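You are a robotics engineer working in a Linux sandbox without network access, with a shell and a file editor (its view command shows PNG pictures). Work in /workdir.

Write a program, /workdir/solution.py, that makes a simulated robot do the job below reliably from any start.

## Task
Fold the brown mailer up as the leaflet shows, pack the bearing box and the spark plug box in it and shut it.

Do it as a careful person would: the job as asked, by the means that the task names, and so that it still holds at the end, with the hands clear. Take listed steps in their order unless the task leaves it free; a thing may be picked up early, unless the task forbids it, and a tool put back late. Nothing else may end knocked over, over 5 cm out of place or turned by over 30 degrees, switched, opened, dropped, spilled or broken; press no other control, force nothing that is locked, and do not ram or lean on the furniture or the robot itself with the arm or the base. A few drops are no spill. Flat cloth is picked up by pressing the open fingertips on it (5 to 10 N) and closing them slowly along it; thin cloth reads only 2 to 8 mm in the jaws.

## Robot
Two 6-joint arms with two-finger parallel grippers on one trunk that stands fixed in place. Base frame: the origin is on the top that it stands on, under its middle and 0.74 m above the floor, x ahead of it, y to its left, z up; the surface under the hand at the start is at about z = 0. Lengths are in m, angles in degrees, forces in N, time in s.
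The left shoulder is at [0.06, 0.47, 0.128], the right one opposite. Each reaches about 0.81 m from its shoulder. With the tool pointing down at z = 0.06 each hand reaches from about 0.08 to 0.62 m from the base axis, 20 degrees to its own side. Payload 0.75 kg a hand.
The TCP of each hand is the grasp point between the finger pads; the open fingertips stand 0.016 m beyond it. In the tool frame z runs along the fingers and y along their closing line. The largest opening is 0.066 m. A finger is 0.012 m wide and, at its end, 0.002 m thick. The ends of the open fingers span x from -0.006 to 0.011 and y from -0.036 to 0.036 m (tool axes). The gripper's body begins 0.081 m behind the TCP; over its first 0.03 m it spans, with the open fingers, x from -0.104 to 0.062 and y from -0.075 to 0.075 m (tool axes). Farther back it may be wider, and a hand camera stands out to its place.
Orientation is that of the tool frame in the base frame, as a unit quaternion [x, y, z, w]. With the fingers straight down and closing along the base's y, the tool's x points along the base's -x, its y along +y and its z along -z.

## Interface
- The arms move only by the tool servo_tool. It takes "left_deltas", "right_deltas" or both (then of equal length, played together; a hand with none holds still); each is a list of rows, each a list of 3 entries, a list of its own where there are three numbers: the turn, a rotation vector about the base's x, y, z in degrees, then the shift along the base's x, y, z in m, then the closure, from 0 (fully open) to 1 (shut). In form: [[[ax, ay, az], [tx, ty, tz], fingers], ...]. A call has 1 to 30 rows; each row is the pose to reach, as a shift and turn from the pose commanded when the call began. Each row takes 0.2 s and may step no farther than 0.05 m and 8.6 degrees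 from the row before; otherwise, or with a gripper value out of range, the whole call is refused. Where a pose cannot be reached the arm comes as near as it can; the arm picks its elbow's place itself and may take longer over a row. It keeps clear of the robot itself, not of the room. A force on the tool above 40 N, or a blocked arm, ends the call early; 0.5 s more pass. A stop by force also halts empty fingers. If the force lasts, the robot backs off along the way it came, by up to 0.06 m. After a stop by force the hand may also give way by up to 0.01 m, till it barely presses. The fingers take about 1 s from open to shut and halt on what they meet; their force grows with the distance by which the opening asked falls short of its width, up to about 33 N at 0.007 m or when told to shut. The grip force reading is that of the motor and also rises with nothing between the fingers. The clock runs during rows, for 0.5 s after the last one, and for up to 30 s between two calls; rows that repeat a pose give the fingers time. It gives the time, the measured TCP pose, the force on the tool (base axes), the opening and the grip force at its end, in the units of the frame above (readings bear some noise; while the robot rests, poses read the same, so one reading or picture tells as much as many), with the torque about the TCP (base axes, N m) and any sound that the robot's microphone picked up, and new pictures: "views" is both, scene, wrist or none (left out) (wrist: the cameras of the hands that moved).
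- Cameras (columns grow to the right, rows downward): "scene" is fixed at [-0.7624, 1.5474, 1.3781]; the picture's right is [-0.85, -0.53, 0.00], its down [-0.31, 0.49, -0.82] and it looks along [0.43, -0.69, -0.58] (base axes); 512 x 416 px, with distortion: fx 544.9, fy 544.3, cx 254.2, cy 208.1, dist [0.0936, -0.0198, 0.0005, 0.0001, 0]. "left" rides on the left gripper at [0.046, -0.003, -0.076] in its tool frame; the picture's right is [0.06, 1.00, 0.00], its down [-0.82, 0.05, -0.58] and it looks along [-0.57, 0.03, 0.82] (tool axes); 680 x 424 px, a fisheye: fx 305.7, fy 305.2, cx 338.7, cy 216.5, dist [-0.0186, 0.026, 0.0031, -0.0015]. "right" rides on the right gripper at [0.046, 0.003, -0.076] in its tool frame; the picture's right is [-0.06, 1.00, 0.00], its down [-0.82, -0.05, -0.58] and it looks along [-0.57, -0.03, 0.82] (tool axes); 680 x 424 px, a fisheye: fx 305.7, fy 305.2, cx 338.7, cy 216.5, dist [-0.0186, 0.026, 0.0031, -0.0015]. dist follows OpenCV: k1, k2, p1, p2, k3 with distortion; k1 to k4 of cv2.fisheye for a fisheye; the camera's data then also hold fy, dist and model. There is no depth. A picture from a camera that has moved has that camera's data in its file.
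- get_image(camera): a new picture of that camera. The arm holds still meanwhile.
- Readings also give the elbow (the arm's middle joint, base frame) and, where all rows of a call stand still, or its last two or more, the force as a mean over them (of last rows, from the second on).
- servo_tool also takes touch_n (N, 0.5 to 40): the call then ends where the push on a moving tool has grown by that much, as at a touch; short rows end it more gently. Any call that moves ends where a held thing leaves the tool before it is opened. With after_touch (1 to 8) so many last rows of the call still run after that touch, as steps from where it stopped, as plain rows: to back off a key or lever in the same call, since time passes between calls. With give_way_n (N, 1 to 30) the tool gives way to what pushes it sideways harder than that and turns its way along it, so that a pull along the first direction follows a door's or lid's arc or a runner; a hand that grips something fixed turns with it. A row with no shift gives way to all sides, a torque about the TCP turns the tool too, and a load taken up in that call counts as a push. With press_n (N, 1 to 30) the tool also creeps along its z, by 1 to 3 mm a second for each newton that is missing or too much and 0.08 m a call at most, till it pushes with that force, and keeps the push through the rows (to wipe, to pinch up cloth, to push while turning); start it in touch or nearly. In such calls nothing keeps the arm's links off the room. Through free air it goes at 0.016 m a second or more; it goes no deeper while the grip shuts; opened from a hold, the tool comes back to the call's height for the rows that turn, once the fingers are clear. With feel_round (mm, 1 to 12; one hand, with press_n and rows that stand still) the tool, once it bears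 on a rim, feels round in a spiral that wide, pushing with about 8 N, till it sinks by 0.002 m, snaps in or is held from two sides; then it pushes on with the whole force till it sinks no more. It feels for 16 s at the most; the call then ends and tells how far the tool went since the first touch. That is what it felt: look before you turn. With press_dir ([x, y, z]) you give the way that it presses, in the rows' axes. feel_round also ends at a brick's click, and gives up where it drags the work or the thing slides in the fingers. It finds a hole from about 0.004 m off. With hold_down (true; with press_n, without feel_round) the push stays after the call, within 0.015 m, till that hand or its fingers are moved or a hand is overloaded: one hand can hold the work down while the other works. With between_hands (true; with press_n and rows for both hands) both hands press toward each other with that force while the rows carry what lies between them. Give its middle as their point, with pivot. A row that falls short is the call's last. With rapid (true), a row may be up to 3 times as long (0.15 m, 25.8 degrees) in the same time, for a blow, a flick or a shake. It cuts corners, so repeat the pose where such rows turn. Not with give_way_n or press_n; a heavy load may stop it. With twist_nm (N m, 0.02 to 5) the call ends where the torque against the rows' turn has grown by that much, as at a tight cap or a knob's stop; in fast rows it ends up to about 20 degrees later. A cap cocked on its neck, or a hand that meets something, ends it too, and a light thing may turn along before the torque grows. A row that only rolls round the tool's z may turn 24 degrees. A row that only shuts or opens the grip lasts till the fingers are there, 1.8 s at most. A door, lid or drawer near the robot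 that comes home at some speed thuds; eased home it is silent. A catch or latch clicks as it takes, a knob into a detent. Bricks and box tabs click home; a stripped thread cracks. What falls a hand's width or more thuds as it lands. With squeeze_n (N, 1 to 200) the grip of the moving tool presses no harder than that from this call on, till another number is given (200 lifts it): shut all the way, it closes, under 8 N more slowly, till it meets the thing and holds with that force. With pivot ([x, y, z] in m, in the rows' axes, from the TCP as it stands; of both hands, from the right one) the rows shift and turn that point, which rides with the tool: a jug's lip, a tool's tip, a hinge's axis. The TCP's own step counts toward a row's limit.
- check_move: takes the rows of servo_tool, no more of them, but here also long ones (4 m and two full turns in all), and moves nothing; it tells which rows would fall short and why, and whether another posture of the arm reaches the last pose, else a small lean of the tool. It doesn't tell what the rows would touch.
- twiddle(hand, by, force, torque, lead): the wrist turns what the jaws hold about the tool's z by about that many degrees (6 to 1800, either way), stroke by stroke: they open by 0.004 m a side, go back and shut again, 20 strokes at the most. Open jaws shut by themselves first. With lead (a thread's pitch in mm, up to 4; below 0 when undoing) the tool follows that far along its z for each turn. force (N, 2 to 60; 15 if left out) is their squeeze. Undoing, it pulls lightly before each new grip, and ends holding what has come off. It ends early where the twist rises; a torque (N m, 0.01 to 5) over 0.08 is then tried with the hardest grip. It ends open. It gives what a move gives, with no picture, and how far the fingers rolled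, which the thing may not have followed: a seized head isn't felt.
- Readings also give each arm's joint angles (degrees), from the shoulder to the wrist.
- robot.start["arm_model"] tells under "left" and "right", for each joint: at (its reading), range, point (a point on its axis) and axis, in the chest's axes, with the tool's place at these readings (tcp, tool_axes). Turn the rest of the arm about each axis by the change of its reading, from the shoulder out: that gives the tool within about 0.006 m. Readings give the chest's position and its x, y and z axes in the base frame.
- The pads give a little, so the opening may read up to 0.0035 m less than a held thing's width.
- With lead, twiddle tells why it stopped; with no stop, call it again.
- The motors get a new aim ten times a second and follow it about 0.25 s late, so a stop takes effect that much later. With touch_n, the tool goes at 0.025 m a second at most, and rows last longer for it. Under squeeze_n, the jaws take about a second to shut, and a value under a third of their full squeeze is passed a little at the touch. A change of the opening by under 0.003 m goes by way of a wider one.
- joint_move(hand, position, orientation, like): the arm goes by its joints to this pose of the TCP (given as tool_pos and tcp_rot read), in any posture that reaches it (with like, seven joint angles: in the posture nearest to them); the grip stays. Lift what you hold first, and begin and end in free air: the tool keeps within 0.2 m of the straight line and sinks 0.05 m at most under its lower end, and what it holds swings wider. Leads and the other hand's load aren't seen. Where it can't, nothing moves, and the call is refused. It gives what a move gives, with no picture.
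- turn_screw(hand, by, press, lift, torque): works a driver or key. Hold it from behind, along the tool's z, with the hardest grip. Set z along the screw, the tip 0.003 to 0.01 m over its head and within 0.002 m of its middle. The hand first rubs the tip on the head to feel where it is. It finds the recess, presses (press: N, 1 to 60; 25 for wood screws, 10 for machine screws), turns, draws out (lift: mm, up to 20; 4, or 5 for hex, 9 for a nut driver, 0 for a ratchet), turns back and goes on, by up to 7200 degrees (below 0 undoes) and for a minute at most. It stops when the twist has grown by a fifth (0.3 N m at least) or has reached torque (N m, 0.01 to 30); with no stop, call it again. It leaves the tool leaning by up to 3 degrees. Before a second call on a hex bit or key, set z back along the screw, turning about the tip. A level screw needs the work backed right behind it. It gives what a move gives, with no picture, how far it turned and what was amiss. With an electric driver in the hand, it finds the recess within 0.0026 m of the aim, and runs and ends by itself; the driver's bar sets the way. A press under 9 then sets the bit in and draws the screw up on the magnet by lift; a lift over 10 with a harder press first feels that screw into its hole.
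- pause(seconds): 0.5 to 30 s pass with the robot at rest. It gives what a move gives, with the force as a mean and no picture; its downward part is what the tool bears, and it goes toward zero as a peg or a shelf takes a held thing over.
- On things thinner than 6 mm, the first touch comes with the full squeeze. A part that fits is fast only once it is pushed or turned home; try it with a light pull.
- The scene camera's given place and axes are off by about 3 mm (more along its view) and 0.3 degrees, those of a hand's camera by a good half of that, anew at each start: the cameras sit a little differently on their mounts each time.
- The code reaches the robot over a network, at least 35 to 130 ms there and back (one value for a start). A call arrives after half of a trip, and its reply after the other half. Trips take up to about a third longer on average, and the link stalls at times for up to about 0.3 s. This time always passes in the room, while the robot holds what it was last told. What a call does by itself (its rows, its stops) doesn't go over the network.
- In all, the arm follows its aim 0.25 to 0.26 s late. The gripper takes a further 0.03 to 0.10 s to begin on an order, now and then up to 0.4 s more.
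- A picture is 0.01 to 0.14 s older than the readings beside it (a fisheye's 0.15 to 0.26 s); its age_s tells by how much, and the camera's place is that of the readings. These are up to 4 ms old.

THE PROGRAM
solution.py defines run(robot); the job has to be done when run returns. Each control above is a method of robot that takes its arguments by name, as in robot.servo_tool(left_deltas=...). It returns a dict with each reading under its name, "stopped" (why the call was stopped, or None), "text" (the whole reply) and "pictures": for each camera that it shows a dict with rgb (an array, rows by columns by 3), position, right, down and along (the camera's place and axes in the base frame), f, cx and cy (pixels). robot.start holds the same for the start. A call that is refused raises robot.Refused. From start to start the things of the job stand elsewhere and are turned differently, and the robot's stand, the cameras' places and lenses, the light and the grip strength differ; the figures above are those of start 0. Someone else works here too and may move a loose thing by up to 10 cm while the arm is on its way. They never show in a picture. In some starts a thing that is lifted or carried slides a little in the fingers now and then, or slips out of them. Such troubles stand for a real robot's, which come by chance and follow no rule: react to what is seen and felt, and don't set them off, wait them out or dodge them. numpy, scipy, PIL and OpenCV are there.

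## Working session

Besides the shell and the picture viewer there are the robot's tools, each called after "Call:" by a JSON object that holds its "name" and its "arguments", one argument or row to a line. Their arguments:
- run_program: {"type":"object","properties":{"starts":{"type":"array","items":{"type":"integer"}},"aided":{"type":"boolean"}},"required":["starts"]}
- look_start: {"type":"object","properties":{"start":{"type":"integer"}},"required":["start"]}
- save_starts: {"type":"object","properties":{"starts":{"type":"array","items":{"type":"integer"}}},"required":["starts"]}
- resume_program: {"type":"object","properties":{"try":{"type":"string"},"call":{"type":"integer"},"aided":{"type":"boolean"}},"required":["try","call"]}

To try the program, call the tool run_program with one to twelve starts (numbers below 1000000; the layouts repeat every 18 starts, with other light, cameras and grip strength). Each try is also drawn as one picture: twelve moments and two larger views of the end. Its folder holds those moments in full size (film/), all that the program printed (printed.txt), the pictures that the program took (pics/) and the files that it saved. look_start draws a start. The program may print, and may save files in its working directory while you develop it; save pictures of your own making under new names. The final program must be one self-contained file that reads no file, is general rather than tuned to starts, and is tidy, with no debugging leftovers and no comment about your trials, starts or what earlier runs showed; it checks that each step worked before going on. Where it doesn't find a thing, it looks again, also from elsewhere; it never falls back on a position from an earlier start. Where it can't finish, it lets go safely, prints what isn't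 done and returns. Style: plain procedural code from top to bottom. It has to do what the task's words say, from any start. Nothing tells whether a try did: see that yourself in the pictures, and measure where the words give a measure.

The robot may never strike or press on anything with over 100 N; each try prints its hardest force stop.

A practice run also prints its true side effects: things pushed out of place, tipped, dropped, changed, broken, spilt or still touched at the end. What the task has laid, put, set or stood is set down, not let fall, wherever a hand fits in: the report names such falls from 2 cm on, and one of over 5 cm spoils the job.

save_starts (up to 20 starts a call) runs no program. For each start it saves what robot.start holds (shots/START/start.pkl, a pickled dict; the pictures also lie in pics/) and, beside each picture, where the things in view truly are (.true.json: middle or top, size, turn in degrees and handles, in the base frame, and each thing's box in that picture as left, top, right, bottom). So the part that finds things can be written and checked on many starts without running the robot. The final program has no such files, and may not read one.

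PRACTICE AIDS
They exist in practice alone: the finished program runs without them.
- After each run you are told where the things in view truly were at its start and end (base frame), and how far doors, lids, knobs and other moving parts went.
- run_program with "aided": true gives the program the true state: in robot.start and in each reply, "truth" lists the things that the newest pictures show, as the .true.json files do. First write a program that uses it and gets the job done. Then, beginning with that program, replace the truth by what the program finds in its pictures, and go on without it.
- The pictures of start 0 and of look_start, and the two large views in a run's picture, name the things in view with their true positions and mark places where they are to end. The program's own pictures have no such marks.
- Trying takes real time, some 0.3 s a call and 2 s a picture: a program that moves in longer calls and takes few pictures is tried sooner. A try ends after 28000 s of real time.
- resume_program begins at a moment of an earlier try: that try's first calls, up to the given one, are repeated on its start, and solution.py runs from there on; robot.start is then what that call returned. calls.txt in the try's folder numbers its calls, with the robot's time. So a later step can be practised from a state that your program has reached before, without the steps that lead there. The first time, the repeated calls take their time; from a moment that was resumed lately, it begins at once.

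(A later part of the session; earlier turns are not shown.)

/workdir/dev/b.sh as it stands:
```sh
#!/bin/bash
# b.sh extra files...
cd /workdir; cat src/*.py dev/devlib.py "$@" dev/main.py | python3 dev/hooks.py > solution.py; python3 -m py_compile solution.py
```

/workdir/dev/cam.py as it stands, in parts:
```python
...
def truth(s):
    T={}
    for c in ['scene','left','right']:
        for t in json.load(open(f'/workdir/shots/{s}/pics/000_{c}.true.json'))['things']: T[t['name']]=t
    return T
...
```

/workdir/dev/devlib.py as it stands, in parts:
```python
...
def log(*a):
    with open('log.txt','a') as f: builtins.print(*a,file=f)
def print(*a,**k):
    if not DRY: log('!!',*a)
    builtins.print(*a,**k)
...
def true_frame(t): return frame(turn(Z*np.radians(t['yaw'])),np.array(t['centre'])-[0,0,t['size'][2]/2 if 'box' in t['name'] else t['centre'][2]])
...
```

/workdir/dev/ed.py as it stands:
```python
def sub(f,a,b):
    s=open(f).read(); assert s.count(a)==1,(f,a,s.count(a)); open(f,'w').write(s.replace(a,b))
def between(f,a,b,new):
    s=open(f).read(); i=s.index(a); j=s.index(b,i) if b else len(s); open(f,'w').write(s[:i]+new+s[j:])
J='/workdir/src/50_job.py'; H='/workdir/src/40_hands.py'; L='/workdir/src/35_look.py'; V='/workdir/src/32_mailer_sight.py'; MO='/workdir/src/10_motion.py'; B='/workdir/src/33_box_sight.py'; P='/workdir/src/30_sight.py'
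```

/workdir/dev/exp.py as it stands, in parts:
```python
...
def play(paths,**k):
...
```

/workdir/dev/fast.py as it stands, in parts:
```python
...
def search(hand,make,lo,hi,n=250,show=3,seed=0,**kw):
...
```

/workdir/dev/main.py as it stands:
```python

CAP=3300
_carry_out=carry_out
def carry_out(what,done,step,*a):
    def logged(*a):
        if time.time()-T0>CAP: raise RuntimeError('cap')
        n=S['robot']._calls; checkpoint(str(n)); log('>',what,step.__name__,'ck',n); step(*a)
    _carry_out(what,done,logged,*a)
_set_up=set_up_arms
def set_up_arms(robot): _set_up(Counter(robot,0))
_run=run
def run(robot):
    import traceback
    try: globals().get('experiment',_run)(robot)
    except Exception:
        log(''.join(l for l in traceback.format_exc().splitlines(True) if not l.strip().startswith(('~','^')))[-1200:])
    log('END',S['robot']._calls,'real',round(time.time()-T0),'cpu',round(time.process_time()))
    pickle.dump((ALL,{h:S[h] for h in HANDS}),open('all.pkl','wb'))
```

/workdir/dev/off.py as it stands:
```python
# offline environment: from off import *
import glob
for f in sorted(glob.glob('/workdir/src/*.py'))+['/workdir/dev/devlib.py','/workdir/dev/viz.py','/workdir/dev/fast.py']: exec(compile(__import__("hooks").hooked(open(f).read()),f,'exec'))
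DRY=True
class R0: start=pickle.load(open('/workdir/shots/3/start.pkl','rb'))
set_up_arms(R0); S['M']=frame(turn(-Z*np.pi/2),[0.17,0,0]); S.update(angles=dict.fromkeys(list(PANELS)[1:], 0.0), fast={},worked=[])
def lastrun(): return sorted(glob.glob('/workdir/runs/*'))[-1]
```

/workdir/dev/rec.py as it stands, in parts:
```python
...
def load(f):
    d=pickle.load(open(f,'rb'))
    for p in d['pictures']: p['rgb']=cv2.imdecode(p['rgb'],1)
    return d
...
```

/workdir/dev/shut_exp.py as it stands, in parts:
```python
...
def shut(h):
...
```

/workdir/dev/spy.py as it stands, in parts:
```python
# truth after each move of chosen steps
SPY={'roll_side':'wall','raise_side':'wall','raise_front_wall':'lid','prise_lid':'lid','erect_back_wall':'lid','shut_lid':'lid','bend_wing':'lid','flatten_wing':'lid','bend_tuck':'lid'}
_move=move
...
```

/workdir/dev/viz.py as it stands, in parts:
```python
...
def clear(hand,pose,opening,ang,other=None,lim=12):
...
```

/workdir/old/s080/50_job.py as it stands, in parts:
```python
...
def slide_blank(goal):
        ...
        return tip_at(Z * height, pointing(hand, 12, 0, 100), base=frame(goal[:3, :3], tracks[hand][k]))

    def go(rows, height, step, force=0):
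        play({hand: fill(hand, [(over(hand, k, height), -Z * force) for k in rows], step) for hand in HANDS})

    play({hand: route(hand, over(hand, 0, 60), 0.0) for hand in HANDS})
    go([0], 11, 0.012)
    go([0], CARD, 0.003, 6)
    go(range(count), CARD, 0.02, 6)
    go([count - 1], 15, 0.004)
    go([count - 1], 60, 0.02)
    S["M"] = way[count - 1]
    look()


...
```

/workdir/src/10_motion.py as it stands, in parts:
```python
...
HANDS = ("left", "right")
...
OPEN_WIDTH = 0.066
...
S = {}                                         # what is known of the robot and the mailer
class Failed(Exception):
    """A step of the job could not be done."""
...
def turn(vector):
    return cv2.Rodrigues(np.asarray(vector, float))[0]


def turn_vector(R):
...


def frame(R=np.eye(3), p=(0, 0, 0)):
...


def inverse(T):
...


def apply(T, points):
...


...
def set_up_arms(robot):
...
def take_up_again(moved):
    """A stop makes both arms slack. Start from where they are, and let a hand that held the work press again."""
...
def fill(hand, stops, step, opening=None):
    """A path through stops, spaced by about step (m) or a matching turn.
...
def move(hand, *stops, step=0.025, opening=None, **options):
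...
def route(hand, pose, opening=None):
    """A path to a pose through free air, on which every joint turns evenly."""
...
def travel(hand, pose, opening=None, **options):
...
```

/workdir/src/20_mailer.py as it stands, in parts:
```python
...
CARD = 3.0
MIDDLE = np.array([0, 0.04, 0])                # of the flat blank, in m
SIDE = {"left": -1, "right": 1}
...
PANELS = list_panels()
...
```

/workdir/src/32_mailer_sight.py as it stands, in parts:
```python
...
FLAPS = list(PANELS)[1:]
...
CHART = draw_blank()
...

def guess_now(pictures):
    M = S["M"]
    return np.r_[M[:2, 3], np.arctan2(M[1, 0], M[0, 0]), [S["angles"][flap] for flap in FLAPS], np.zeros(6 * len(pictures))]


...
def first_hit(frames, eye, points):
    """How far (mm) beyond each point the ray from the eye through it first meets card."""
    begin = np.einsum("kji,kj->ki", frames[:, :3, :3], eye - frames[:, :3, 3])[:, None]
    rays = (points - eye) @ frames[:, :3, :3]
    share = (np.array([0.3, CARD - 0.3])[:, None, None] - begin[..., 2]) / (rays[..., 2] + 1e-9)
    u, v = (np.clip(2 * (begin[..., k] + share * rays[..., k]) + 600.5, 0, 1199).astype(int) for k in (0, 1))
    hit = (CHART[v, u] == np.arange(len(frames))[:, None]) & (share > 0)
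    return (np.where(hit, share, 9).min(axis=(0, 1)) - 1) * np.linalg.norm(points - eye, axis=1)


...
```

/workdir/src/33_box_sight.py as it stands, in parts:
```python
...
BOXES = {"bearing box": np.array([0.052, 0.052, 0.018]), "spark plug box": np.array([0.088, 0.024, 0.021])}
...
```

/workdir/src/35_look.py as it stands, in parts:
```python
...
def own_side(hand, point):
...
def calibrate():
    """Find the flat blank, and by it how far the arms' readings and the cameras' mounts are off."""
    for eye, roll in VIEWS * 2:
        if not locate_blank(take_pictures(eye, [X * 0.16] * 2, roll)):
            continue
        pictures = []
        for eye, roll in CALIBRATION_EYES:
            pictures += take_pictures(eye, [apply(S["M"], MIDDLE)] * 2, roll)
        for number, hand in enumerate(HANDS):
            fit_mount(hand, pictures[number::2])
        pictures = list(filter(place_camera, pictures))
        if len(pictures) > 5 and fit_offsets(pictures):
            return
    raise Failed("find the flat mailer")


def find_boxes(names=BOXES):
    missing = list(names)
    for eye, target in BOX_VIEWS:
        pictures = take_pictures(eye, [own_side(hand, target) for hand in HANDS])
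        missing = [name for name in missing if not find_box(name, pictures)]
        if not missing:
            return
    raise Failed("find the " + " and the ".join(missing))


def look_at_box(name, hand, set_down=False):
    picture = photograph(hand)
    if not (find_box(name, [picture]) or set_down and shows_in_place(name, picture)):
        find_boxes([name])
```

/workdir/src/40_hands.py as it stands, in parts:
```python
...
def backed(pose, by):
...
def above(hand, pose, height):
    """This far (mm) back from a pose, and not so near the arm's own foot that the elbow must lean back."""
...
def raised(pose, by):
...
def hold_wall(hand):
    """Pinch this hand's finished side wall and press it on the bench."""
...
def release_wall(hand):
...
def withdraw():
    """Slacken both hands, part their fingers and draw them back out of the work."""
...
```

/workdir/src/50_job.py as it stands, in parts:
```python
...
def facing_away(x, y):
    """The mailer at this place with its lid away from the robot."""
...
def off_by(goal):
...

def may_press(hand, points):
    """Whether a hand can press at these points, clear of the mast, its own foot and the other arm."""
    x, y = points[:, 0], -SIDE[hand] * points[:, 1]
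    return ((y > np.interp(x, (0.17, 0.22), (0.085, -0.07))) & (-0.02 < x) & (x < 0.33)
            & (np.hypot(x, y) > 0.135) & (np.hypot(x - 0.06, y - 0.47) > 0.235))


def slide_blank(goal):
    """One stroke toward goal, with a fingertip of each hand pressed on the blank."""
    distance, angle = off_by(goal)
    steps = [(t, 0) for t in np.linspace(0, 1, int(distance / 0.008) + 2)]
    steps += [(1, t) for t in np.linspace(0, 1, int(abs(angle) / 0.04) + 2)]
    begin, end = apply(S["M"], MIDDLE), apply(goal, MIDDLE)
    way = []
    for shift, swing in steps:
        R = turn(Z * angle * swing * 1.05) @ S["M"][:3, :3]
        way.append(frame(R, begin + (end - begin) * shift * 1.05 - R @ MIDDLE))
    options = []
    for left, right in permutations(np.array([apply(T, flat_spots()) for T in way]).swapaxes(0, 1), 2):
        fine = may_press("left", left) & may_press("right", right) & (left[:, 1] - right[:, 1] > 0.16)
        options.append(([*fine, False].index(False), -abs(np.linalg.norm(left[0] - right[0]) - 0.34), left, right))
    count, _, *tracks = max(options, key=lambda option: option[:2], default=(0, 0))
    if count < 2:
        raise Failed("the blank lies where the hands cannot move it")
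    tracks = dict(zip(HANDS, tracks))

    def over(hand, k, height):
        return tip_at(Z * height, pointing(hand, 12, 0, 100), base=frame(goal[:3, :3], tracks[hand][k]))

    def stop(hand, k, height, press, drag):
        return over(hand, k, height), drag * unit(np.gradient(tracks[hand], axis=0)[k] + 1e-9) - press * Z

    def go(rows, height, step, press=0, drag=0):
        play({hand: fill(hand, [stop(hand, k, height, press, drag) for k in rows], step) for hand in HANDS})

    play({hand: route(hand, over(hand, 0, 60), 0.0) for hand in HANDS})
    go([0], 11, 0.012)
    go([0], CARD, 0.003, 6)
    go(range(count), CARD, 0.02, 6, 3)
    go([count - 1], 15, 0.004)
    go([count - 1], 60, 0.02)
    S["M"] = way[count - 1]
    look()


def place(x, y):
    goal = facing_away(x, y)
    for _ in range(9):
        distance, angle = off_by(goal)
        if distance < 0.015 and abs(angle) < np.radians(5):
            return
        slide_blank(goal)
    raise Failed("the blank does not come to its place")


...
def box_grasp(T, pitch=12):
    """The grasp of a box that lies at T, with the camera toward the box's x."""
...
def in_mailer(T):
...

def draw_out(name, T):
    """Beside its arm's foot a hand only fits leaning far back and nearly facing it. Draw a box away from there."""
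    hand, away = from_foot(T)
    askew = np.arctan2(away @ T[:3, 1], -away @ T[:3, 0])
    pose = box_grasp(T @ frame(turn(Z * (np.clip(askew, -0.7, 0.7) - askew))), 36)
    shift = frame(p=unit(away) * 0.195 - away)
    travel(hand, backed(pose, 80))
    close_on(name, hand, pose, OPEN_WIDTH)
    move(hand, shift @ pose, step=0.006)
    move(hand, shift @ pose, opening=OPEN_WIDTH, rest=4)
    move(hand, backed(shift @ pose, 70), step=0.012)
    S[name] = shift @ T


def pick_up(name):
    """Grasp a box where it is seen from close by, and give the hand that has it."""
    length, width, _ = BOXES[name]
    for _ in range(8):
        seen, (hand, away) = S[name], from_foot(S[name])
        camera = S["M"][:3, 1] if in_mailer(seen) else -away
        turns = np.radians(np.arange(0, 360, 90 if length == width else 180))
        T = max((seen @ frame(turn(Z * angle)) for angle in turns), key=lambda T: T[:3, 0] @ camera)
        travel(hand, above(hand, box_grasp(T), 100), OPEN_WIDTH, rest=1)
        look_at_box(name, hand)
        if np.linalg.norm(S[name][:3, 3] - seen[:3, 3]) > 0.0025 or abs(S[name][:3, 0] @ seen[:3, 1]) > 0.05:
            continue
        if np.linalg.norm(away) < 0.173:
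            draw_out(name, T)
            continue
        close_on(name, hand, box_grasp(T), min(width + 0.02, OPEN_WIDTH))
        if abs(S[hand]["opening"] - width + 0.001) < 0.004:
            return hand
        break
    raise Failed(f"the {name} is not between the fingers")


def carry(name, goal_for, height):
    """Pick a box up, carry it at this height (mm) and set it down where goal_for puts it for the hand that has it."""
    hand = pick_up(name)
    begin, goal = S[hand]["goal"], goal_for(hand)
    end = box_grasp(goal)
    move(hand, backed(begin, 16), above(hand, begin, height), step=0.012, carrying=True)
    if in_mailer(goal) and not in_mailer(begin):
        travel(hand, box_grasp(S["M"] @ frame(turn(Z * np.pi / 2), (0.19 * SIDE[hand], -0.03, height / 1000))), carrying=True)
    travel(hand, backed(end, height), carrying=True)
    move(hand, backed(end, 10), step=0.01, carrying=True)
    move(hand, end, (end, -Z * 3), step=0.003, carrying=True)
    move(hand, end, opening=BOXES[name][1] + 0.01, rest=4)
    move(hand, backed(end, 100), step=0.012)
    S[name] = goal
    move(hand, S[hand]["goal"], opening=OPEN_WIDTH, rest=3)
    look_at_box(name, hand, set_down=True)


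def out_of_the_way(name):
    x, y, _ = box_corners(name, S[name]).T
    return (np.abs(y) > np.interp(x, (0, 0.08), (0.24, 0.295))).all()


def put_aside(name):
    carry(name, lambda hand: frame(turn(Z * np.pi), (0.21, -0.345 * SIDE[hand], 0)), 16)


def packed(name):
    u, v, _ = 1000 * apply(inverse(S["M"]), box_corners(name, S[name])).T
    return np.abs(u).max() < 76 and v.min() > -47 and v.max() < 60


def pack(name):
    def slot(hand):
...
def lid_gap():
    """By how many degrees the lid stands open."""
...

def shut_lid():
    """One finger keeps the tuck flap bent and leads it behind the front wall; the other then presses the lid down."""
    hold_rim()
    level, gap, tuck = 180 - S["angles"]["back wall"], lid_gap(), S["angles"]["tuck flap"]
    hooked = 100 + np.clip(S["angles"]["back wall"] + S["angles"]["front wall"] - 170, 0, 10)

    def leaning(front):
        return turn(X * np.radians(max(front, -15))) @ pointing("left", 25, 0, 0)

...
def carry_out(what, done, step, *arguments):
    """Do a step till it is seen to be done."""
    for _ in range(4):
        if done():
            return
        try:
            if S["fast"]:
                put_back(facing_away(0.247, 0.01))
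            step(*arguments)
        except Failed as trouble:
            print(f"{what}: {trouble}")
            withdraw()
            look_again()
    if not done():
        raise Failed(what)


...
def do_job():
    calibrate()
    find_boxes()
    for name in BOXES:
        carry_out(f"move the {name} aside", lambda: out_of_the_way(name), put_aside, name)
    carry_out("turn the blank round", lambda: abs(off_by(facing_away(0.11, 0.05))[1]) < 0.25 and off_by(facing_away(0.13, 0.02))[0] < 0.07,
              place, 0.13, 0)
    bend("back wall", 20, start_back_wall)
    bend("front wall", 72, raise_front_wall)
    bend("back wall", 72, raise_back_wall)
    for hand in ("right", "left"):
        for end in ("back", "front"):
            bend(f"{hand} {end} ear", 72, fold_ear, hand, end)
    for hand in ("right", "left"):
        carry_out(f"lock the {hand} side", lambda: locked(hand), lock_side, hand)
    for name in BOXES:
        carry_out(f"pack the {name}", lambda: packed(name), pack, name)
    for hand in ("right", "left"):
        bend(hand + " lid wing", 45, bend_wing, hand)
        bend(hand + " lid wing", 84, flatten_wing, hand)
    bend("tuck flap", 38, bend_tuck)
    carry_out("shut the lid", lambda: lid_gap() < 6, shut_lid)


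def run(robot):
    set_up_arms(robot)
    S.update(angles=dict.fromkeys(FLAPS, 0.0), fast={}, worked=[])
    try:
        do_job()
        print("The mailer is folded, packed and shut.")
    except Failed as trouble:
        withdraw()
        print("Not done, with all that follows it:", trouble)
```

```bash
cd /workdir/dev && export OMP_NUM_THREADS=1 && python3 - <<'EOF'
from ed import *
between(J,"    def stop(hand, k, height, press, drag):","    play({hand: route(hand, over(hand, 0, 60)","""    def go(rows, height, step, force=0):
        play({hand: fill(hand, [(over(hand, k, height), -Z * force) for k in rows], step) for hand in HANDS})

""")
sub(J,"go(range(count), CARD, 0.02, 6, 3)","go(range(count), CARD, 0.02, 6)")
sub(J,'''def slide_blank(goal):
''','''def stays_on_card(way, track):
    """For each point of its track, whether a fingertip is still on the blank if it slips ahead by a third of its way."""
    steps = [step @ T[:3, :3] for T, step in zip(way, np.diff(track, axis=0, prepend=track[:1]))]
    slipped = apply(inverse(way[0]), track[0]) + np.cumsum(steps, axis=0) / 3
    return panel_at(1000 * slipped) < len(PANELS)


def slide_blank(goal):
''')
sub(J,'''        options.append(([*fine, False]''','''        fine &= stays_on_card(way, left) & stays_on_card(way, right)
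        options.append(([*fine, False]''')
sub(J,"    for _ in range(9):\n        distance","    for _ in range(12):\n        distance")
sub(V,'''def guess_now(pictures):''','''def panel_at(points):
    """The numbers of the panels at these points (mm) of the flat blank."""
    u, v = np.moveaxis(np.clip(2 * points[..., :2] + 600.5, 0, 1199).astype(int), -1, 0)
    return CHART[v, u]


def guess_now(pictures):''')
sub(V,'''    u, v = (np.clip(2 * (begin[..., k] + share * rays[..., k]) + 600.5, 0, 1199).astype(int) for k in (0, 1))
    hit = (CHART[v, u] == np.arange(len(frames))[:, None]) & (share > 0)
''','''    hit = (panel_at(begin[..., :2] + share[..., None] * rays[..., :2]) == np.arange(len(frames))[:, None]) & (share > 0)
''')
EOF
cat > t54.py <<'EOF'
from off import *
import off,cam,time
G=off.__dict__; nop=lambda *a,**k:None; out=[]
def look(*a):
    global last
    A,B=last,S['M']; a=turn_vector(B[:3,:3]@A[:3,:3].T)[2]; R=turn(Z*a*F)@A[:3,:3]; p=apply(A,MIDDLE)+(apply(B,MIDDLE)-apply(A,MIDDLE))*F
    S['M']=last=frame(R,p-R@MIDDLE); M=last; out.append(f"({M[0,3]*1000:.0f},{M[1,3]*1000:.0f},{np.degrees(np.arctan2(M[1,0],M[0,0])):.0f})")
G.update(play=nop,route=nop,fill=nop,look=look)
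F=0.85
for l in range(18):
    S['M']=last=true_frame(cam.truth(l)['brown mailer']); out.clear(); t0=time.time()
    try: place(0.13,0); out.append('|'); place(0.11,0.05)
    except Failed as e: out.append(str(e))
    print(l,*out,round(time.time()-t0,1))
EOF
python3 t54.py
```

```text
0 (136,5,-91) | (113,45,-90) 0.0
1 (130,-9,-89) | (112,44,-90) 0.0
2 (196,33,133) (181,39,164) (142,29,-136) (130,3,-95) | (112,45,-91) 0.2
3 (134,0,-91) | (113,45,-90) 0.0
4 (197,15,61) (189,-31,30) (143,-29,-43) (130,-4,-85) (130,-0,-89) | (112,45,-90) 0.3
5 (199,-24,65) (193,-33,36) (146,-32,-36) (131,-7,-80) (130,-1,-89) | (112,45,-90) 0.3
6 (194,-28,43) (179,-39,14) (142,-29,-44) (130,-3,-85) | (112,44,-89) 0.2
7 (196,32,133) (181,39,164) (142,29,-136) (130,3,-95) | (112,45,-91) 0.2
8 (193,25,135) (168,40,-178) (140,27,-132) (130,3,-94) | (112,45,-90) 0.2
9 (134,-5,-87) | (113,44,-90) 0.0
10 (198,31,134) (179,39,167) (142,28,-135) (130,3,-95) | (112,45,-91) 0.2
11 (198,-23,48) (184,-37,20) (142,-29,-44) (130,-3,-85) | (112,44,-89) 0.2
12 (141,25,-106) (131,3,-92) | (112,45,-90) 0.1
13 (198,29,132) (182,38,162) (142,29,-136) (130,3,-95) | (112,45,-91) 0.2
14 (197,34,134) (179,40,167) (142,28,-135) (130,3,-95) | (112,45,-91) 0.2
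15 (196,33,143) (147,33,-144) (131,7,-100) (130,1,-91) | (112,45,-90) 0.2
16 (171,-28,10) (145,-31,-37) (130,-7,-80) (130,-1,-89) | (112,45,-90) 0.2
17 (132,-1,-92) | (112,45,-90) 0.0
```

```bash
cd /workdir/dev && export OMP_NUM_THREADS=1 && python3 - <<'EOF'
import pickle,glob,itertools
for run in sorted(glob.glob('/workdir/runs/075_*')+glob.glob('/workdir/runs/080_*')):
    try: A,arms=pickle.load(open(run+'/all.pkl','rb'))
    except Exception: continue
    o=[]
    for key,g in itertools.groupby(A,key=lambda a:any(x.split(':')[0] in('press_tabs_home','pinch_side','roll_side') for x in a[2])):
        if not key: continue
        g=[a for a in g if a[1]!='get_image']; n=sum(any(x.startswith('press_tabs') for x in a[2]) for a in g)
        cl=[next(x.split(':')[0][:5] for x in a[2] if x.split(':')[0] in('press_tabs_home','pinch_side','roll_side'))+'*'*str(a[5].get('heard')).count('click') for a in g if a[5].get('heard')]
        if n: o.append(f'{(n-2)/5:.0f} {cl}')
    sl=[(a[0],round(a[5]['left_opening']*1000),round(a[5]['right_opening']*1000),a[5]['stopped'][:22],[x for x in a[2] if x.startswith('carry:')]) for a in A if a[1]!='get_image' and a[5]['stopped'] and 'left the tool' in a[5]['stopped'] and any(x.startswith('carry:') for x in a[2])]
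    print(run[-11:],*o,sl or '')
EOF
grep -h "stopped" ../runs/07[45]_*/log.txt ../runs/080_*/log.txt | grep -v '^!!' | sed 's/^ *[0-9]* *//; s/row [0-9]*/row N/' | cut -c1-90 | sort | uniq -c
```

```text
075_start20 
075_start22 1 [] 1 ['press**'] 
075_start23 1 ['pinch**'] 1 ['press**'] 
075_start24 1 ['press**'] 1 ['pinch**'] 
075_start25 1 [] 1 ['press**'] [(420, 44, 66, 'stopped in row 8 (left', ['carry:1446'])]
075_start26 1 ['press**'] 1 ['press**'] 
075_start28 1 ['pinch**'] 1 ['press**'] 
075_start29 2 ['press**'] 1 ['press**'] 
075_start31 1 ['press**'] 1 ['press**'] 
075_start32 1 ['press**'] 1 ['press**'] 
080_start36 1 [] 1 [] 
080_start37 2 ['press**'] 1 ['press**'] 
080_start38 1 ['press**'] 1 ['press**'] 
080_start40 1 [] 1 [] 
080_start42 1 [] 1 ['press**'] 
080_start43 1 ['press**'] 1 ['press**'] 
080_start45 1 ['press**'] 1 [] 
080_start47 3 ['press**'] 1 ['pinch**'] 
080_start49 1 [] 1 ['press**'] 
080_start51 1 [] 1 [] [(474, 66, 16, 'stopped in row 2 (righ', ['carry:1507'])]
080_start52 1 [] 1 ['press**'] 
080_start53 1 ['press**'] 1 [] [(439, 16, 66, 'stopped in row 10 (lef', ['carry:1505'])]
      2 click, click stopped in row N (left hand): the held thing left the tool; the commanded pos
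      2 click, click stopped in row N (right hand): the held thing left the tool; the commanded po
      3 stopped in row N (left hand): the force on the tool passed its limit at 40 N (the readings
     53 stopped in row N (left hand): the held thing left the tool; the commanded pose is now the 
      1 stopped in row N (right hand): the force on the tool changed by as much as was asked; the 
      2 stopped in row N (right hand): the force on the tool passed its limit at 40 N (the reading
     43 stopped in row N (right hand): the held thing left the tool; the commanded pose is now the
```

```bash
cd /workdir/dev && export OMP_NUM_THREADS=1 && python3 - <<'EOF'
from ed import *
sub(MO,'''row = min(part[0] + int(re.search(r"row (\\d+)", trouble).group(1)), count - 1)''',
       '''row = min(part[0] + int([*re.findall(r"row (\\d+)", trouble), len(part)][0]), count - 1)''')
sub(J,'''def draw_out(name, T):''','''def holds(name, hand):
    return abs(S[hand]["opening"] - BOXES[name][1] + 0.001) < 0.004


def draw_out(name, T):''')
sub(J,'''        if abs(S[hand]["opening"] - width + 0.001) < 0.004:
''','''        if holds(name, hand):
''')
between(J,"def carry(name, goal_for, height):","def out_of_the_way",'''def set_down(name, hand, pose):
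    move(hand, backed(pose, 10), step=0.01, carrying=True)
    move(hand, pose, (pose, -Z * 3), step=0.003, carrying=True)
    move(hand, pose, opening=BOXES[name][1] + 0.01, rest=4)


def carry(name, goal_for, height):
    """Pick a box up, carry it at this height (mm) and set it down where goal_for puts it for the hand that has it."""
    hand = pick_up(name)
    begin, goal = S[hand]["goal"], goal_for(hand)
    end = box_grasp(goal)
    try:
        move(hand, backed(begin, 16), above(hand, begin, height), step=0.012, carrying=True)
        if in_mailer(goal) and not in_mailer(begin):
            beside = S["M"] @ frame(turn(Z * np.pi / 2), (0.19 * SIDE[hand], -0.03, height / 1000))
            travel(hand, box_grasp(beside), carrying=True)
        travel(hand, backed(end, height), carrying=True)
        set_down(name, hand, end)
    except Failed:
        if holds(name, hand):                  # take it back, lest it fall when the hand lets go
            pose = S[hand]["goal"]
            move(hand, raised(pose, height - 1000 * (pose[2, 3] - begin[2, 3])), step=0.012, carrying=True)
            travel(hand, above(hand, begin, height), carrying=True)
            set_down(name, hand, begin)
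        raise
    move(hand, backed(end, 100), step=0.012)
    S[name] = goal
    move(hand, S[hand]["goal"], opening=OPEN_WIDTH, rest=3)
    look_at_box(name, hand, just_put=True)


''')
sub(L,'''def look_at_box(name, hand, set_down=False):''','''def look_at_box(name, hand, just_put=False):''')
sub(L,'''or set_down and shows_in_place''','''or just_put and shows_in_place''')
between(J,"def put_aside(name):","def packed",'''def put_aside(name):
    def free_spot(hand):
        neighbour = next(S[box][:3, 3] for box in BOXES if box != name)
        spots = [own_side(hand, (0.25, y, 0)) for y in (0.345, 0.45)]
        return frame(turn(Z * np.pi), max(spots, key=lambda spot: min(np.linalg.norm(spot - neighbour), 0.1)))

    carry(name, free_spot, 16)


''')
sub(J,'''    carry_out("turn the blank round", lambda: abs(off_by(facing_away(0.11, 0.05))[1]) < 0.25 and off_by(facing_away(0.13, 0.02))[0] < 0.07,
              place, 0.13, 0)
''','''    carry_out("turn the blank round", lambda: lies_near(facing_away(0.13, 0.02), 0.07, 14), place, 0.13, 0)
''')
sub(J,'''def may_press(hand, points):''','''def lies_near(goal, reach, degrees):
    distance, angle = off_by(goal)
    return distance < reach and abs(angle) < np.radians(degrees)


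def may_press(hand, points):''')
sub(J,'''        distance, angle = off_by(goal)
        if distance < 0.015 and abs(angle) < np.radians(5):
''','''        if lies_near(goal, 0.015, 5):
''')
sub(J,'''    distance, angle = off_by(goal)
    if distance > 0.022 or abs(angle) > np.radians(6):
''','''    if not lies_near(goal, 0.022, 6):
''')
sub(J,'''def shut_lid():''','''def shut():
    return lid_gap() < 6


def shut_lid():''')
sub(J,'''carry_out("shut the lid", lambda: lid_gap() < 6, shut_lid)''','''carry_out("shut the lid", shut, shut_lid)''')
sub(J,'''    if not done():
        raise Failed(what)''','''    if not done():
        raise Failed("could not " + what)''')
sub(L,'''raise Failed("find the flat mailer")''','''raise Failed("the flat mailer is not seen")''')
sub(L,'''raise Failed("find the " + " and the ".join(missing))''','''raise Failed("not seen: the " + " and the ".join(missing))''')
between(J,"def run(robot):",None,'''def not_done():
    folded = all(map(locked, HANDS))
    done = {"folding the mailer up": folded, **{f"packing the {name}": folded and packed(name) for name in BOXES},
            "shutting the lid": shut()}
    return [what for what in done if not done[what]]


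def run(robot):
    set_up_arms(robot)
    S.update(angles=dict.fromkeys(FLAPS, 0.0), fast={}, worked=[])
    try:
        do_job()
        print("The mailer is folded, packed and shut.")
    except (Failed, robot.Refused) as trouble:
        withdraw()
        print(f"Stopped: {trouble}. Not done: {', '.join(not_done())}.")
''')
EOF
for l in 6 7 0; do echo "== $l"; python3 dry.py $l 2>&1 | head -24 | cut -c1-170; done; grep -E "^>" ../runs/080_start36/log.txt | tr '\n' ';'
```

```text
== 6
l carry 491 carry root-1/liw:7@11 [  74   24   78  -12   75 -103]
r carry 491 carry root+1/riw:7@11 [  74   20   84  -12   73 -103]
l shut_lid 638 look finger+1/tf:-7@14 [ 69 -16 112  -1  72   1]
== 7
l carry 491 carry root-1/liw:7@11 [  74   24   78  -12   75 -103]
r carry 491 carry root+1/riw:7@11 [  74   20   84  -12   73 -103]
l shut_lid 638 look finger+1/tf:-7@14 [ 69 -16 112  -1  72   1]
== 0
r carry 491 carry root+1/riw:7@11 [  74   22   80  -12   74 -103]
l carry 491 carry root-1/liw:7@11 [  74   21   82  -12   73 -103]
l shut_lid 638 look finger+1/tf:-7@14 [ 69 -16 112  -1  72   1]
> move the bearing box aside put_aside ck 22;> move the spark plug box aside put_aside ck 36;> fold the back wall start_back_wall ck 53;> fold the front wall raise_front_wall ck 89;> fold the back wall raise_back_wall ck 130;> fold the right back ear fold_ear ck 157;> fold the right front ear fold_ear ck 184;> fold the left back ear fold_ear ck 201;> fold the left front ear fold_ear ck 219;> lock the right side lock_side ck 237;> fold the right outer wall raise_side ck 237;> lock the left side lock_side ck 344;> fold the left outer wall raise_side ck 344;> pack the bearing box pack ck 425;> pack the spark plug box pack ck 443;> fold the right lid wing bend_wing ck 463;> fold the right lid wing flatten_wing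 ck 490;> fold the left lid wing bend_wing ck 513;> fold the left lid wing flatten_wing ck 541;> fold the tuck flap bend_tuck ck 562;> shut the lid shut_lid ck 585;
```

```bash
cd /workdir/dev && cat > fault.py <<'EOF'
DONE=set()
def once(k):
    if k in DONE: return False
    DONE.add(k); log('FAULT',k); return True
def rng(): return np.random.default_rng(int(abs(S['robot'].start['left_tool_pos'][0])*1e4+S['robot'].start['pictures']['left']['rgb'].sum()%1000))
_set_down=set_down
def set_down(name,hand,pose):
    if in_mailer(pose) and once('set'):
        move(hand,backed(pose,25),step=0.01,carrying=True); take_up_again({hand:0}); raise Failed('fault')
    _set_down(name,hand,pose)
_bend=bend
def bend(flap,*a):
    if flap=='right lid wing' and once('shift'):
        r=rng(); d=np.array([r.uniform(-.03,.05),r.choice([-1,1])*r.uniform(.04,.07),0]); an=r.uniform(-.3,.3); log('   by',d,np.degrees(an))
        h='left' if d[1]>0 else 'right'; M=S['M']; goal=frame(turn(Z*an)@M[:3,:3],M[:3,3]+d)
        try:
            hold_wall(h); pose=S[h]['goal']; move(h,pose,goal@inverse(M)@pose,step=0.006); release_wall(h)
        except Failed as e: log(e); withdraw()
        look()
    _bend(flap,*a)
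_finger_stop=finger_stop; SPOIL=[False]
def finger_stop(flap,spot,changes,*a):
    if SPOIL[0] and flap=='tuck flap' and changes['tuck flap']>70: changes={**changes,'tuck flap':SPOIL[0]}
    return _finger_stop(flap,spot,changes,*a)
_shut_lid=shut_lid
def shut_lid():
    SPOIL[0]=once('shut') and rng().choice([60,72,84]); log('   tuck',SPOIL[0]); _shut_lid()
EOF
sed -i "s/'shut_lid':'lid',/'shut_lid':'lid','put_back':'lid',/" spy.py; ./b.sh dev/aided.py dev/spy.py dev/fault.py
```

```text
(no output)
```

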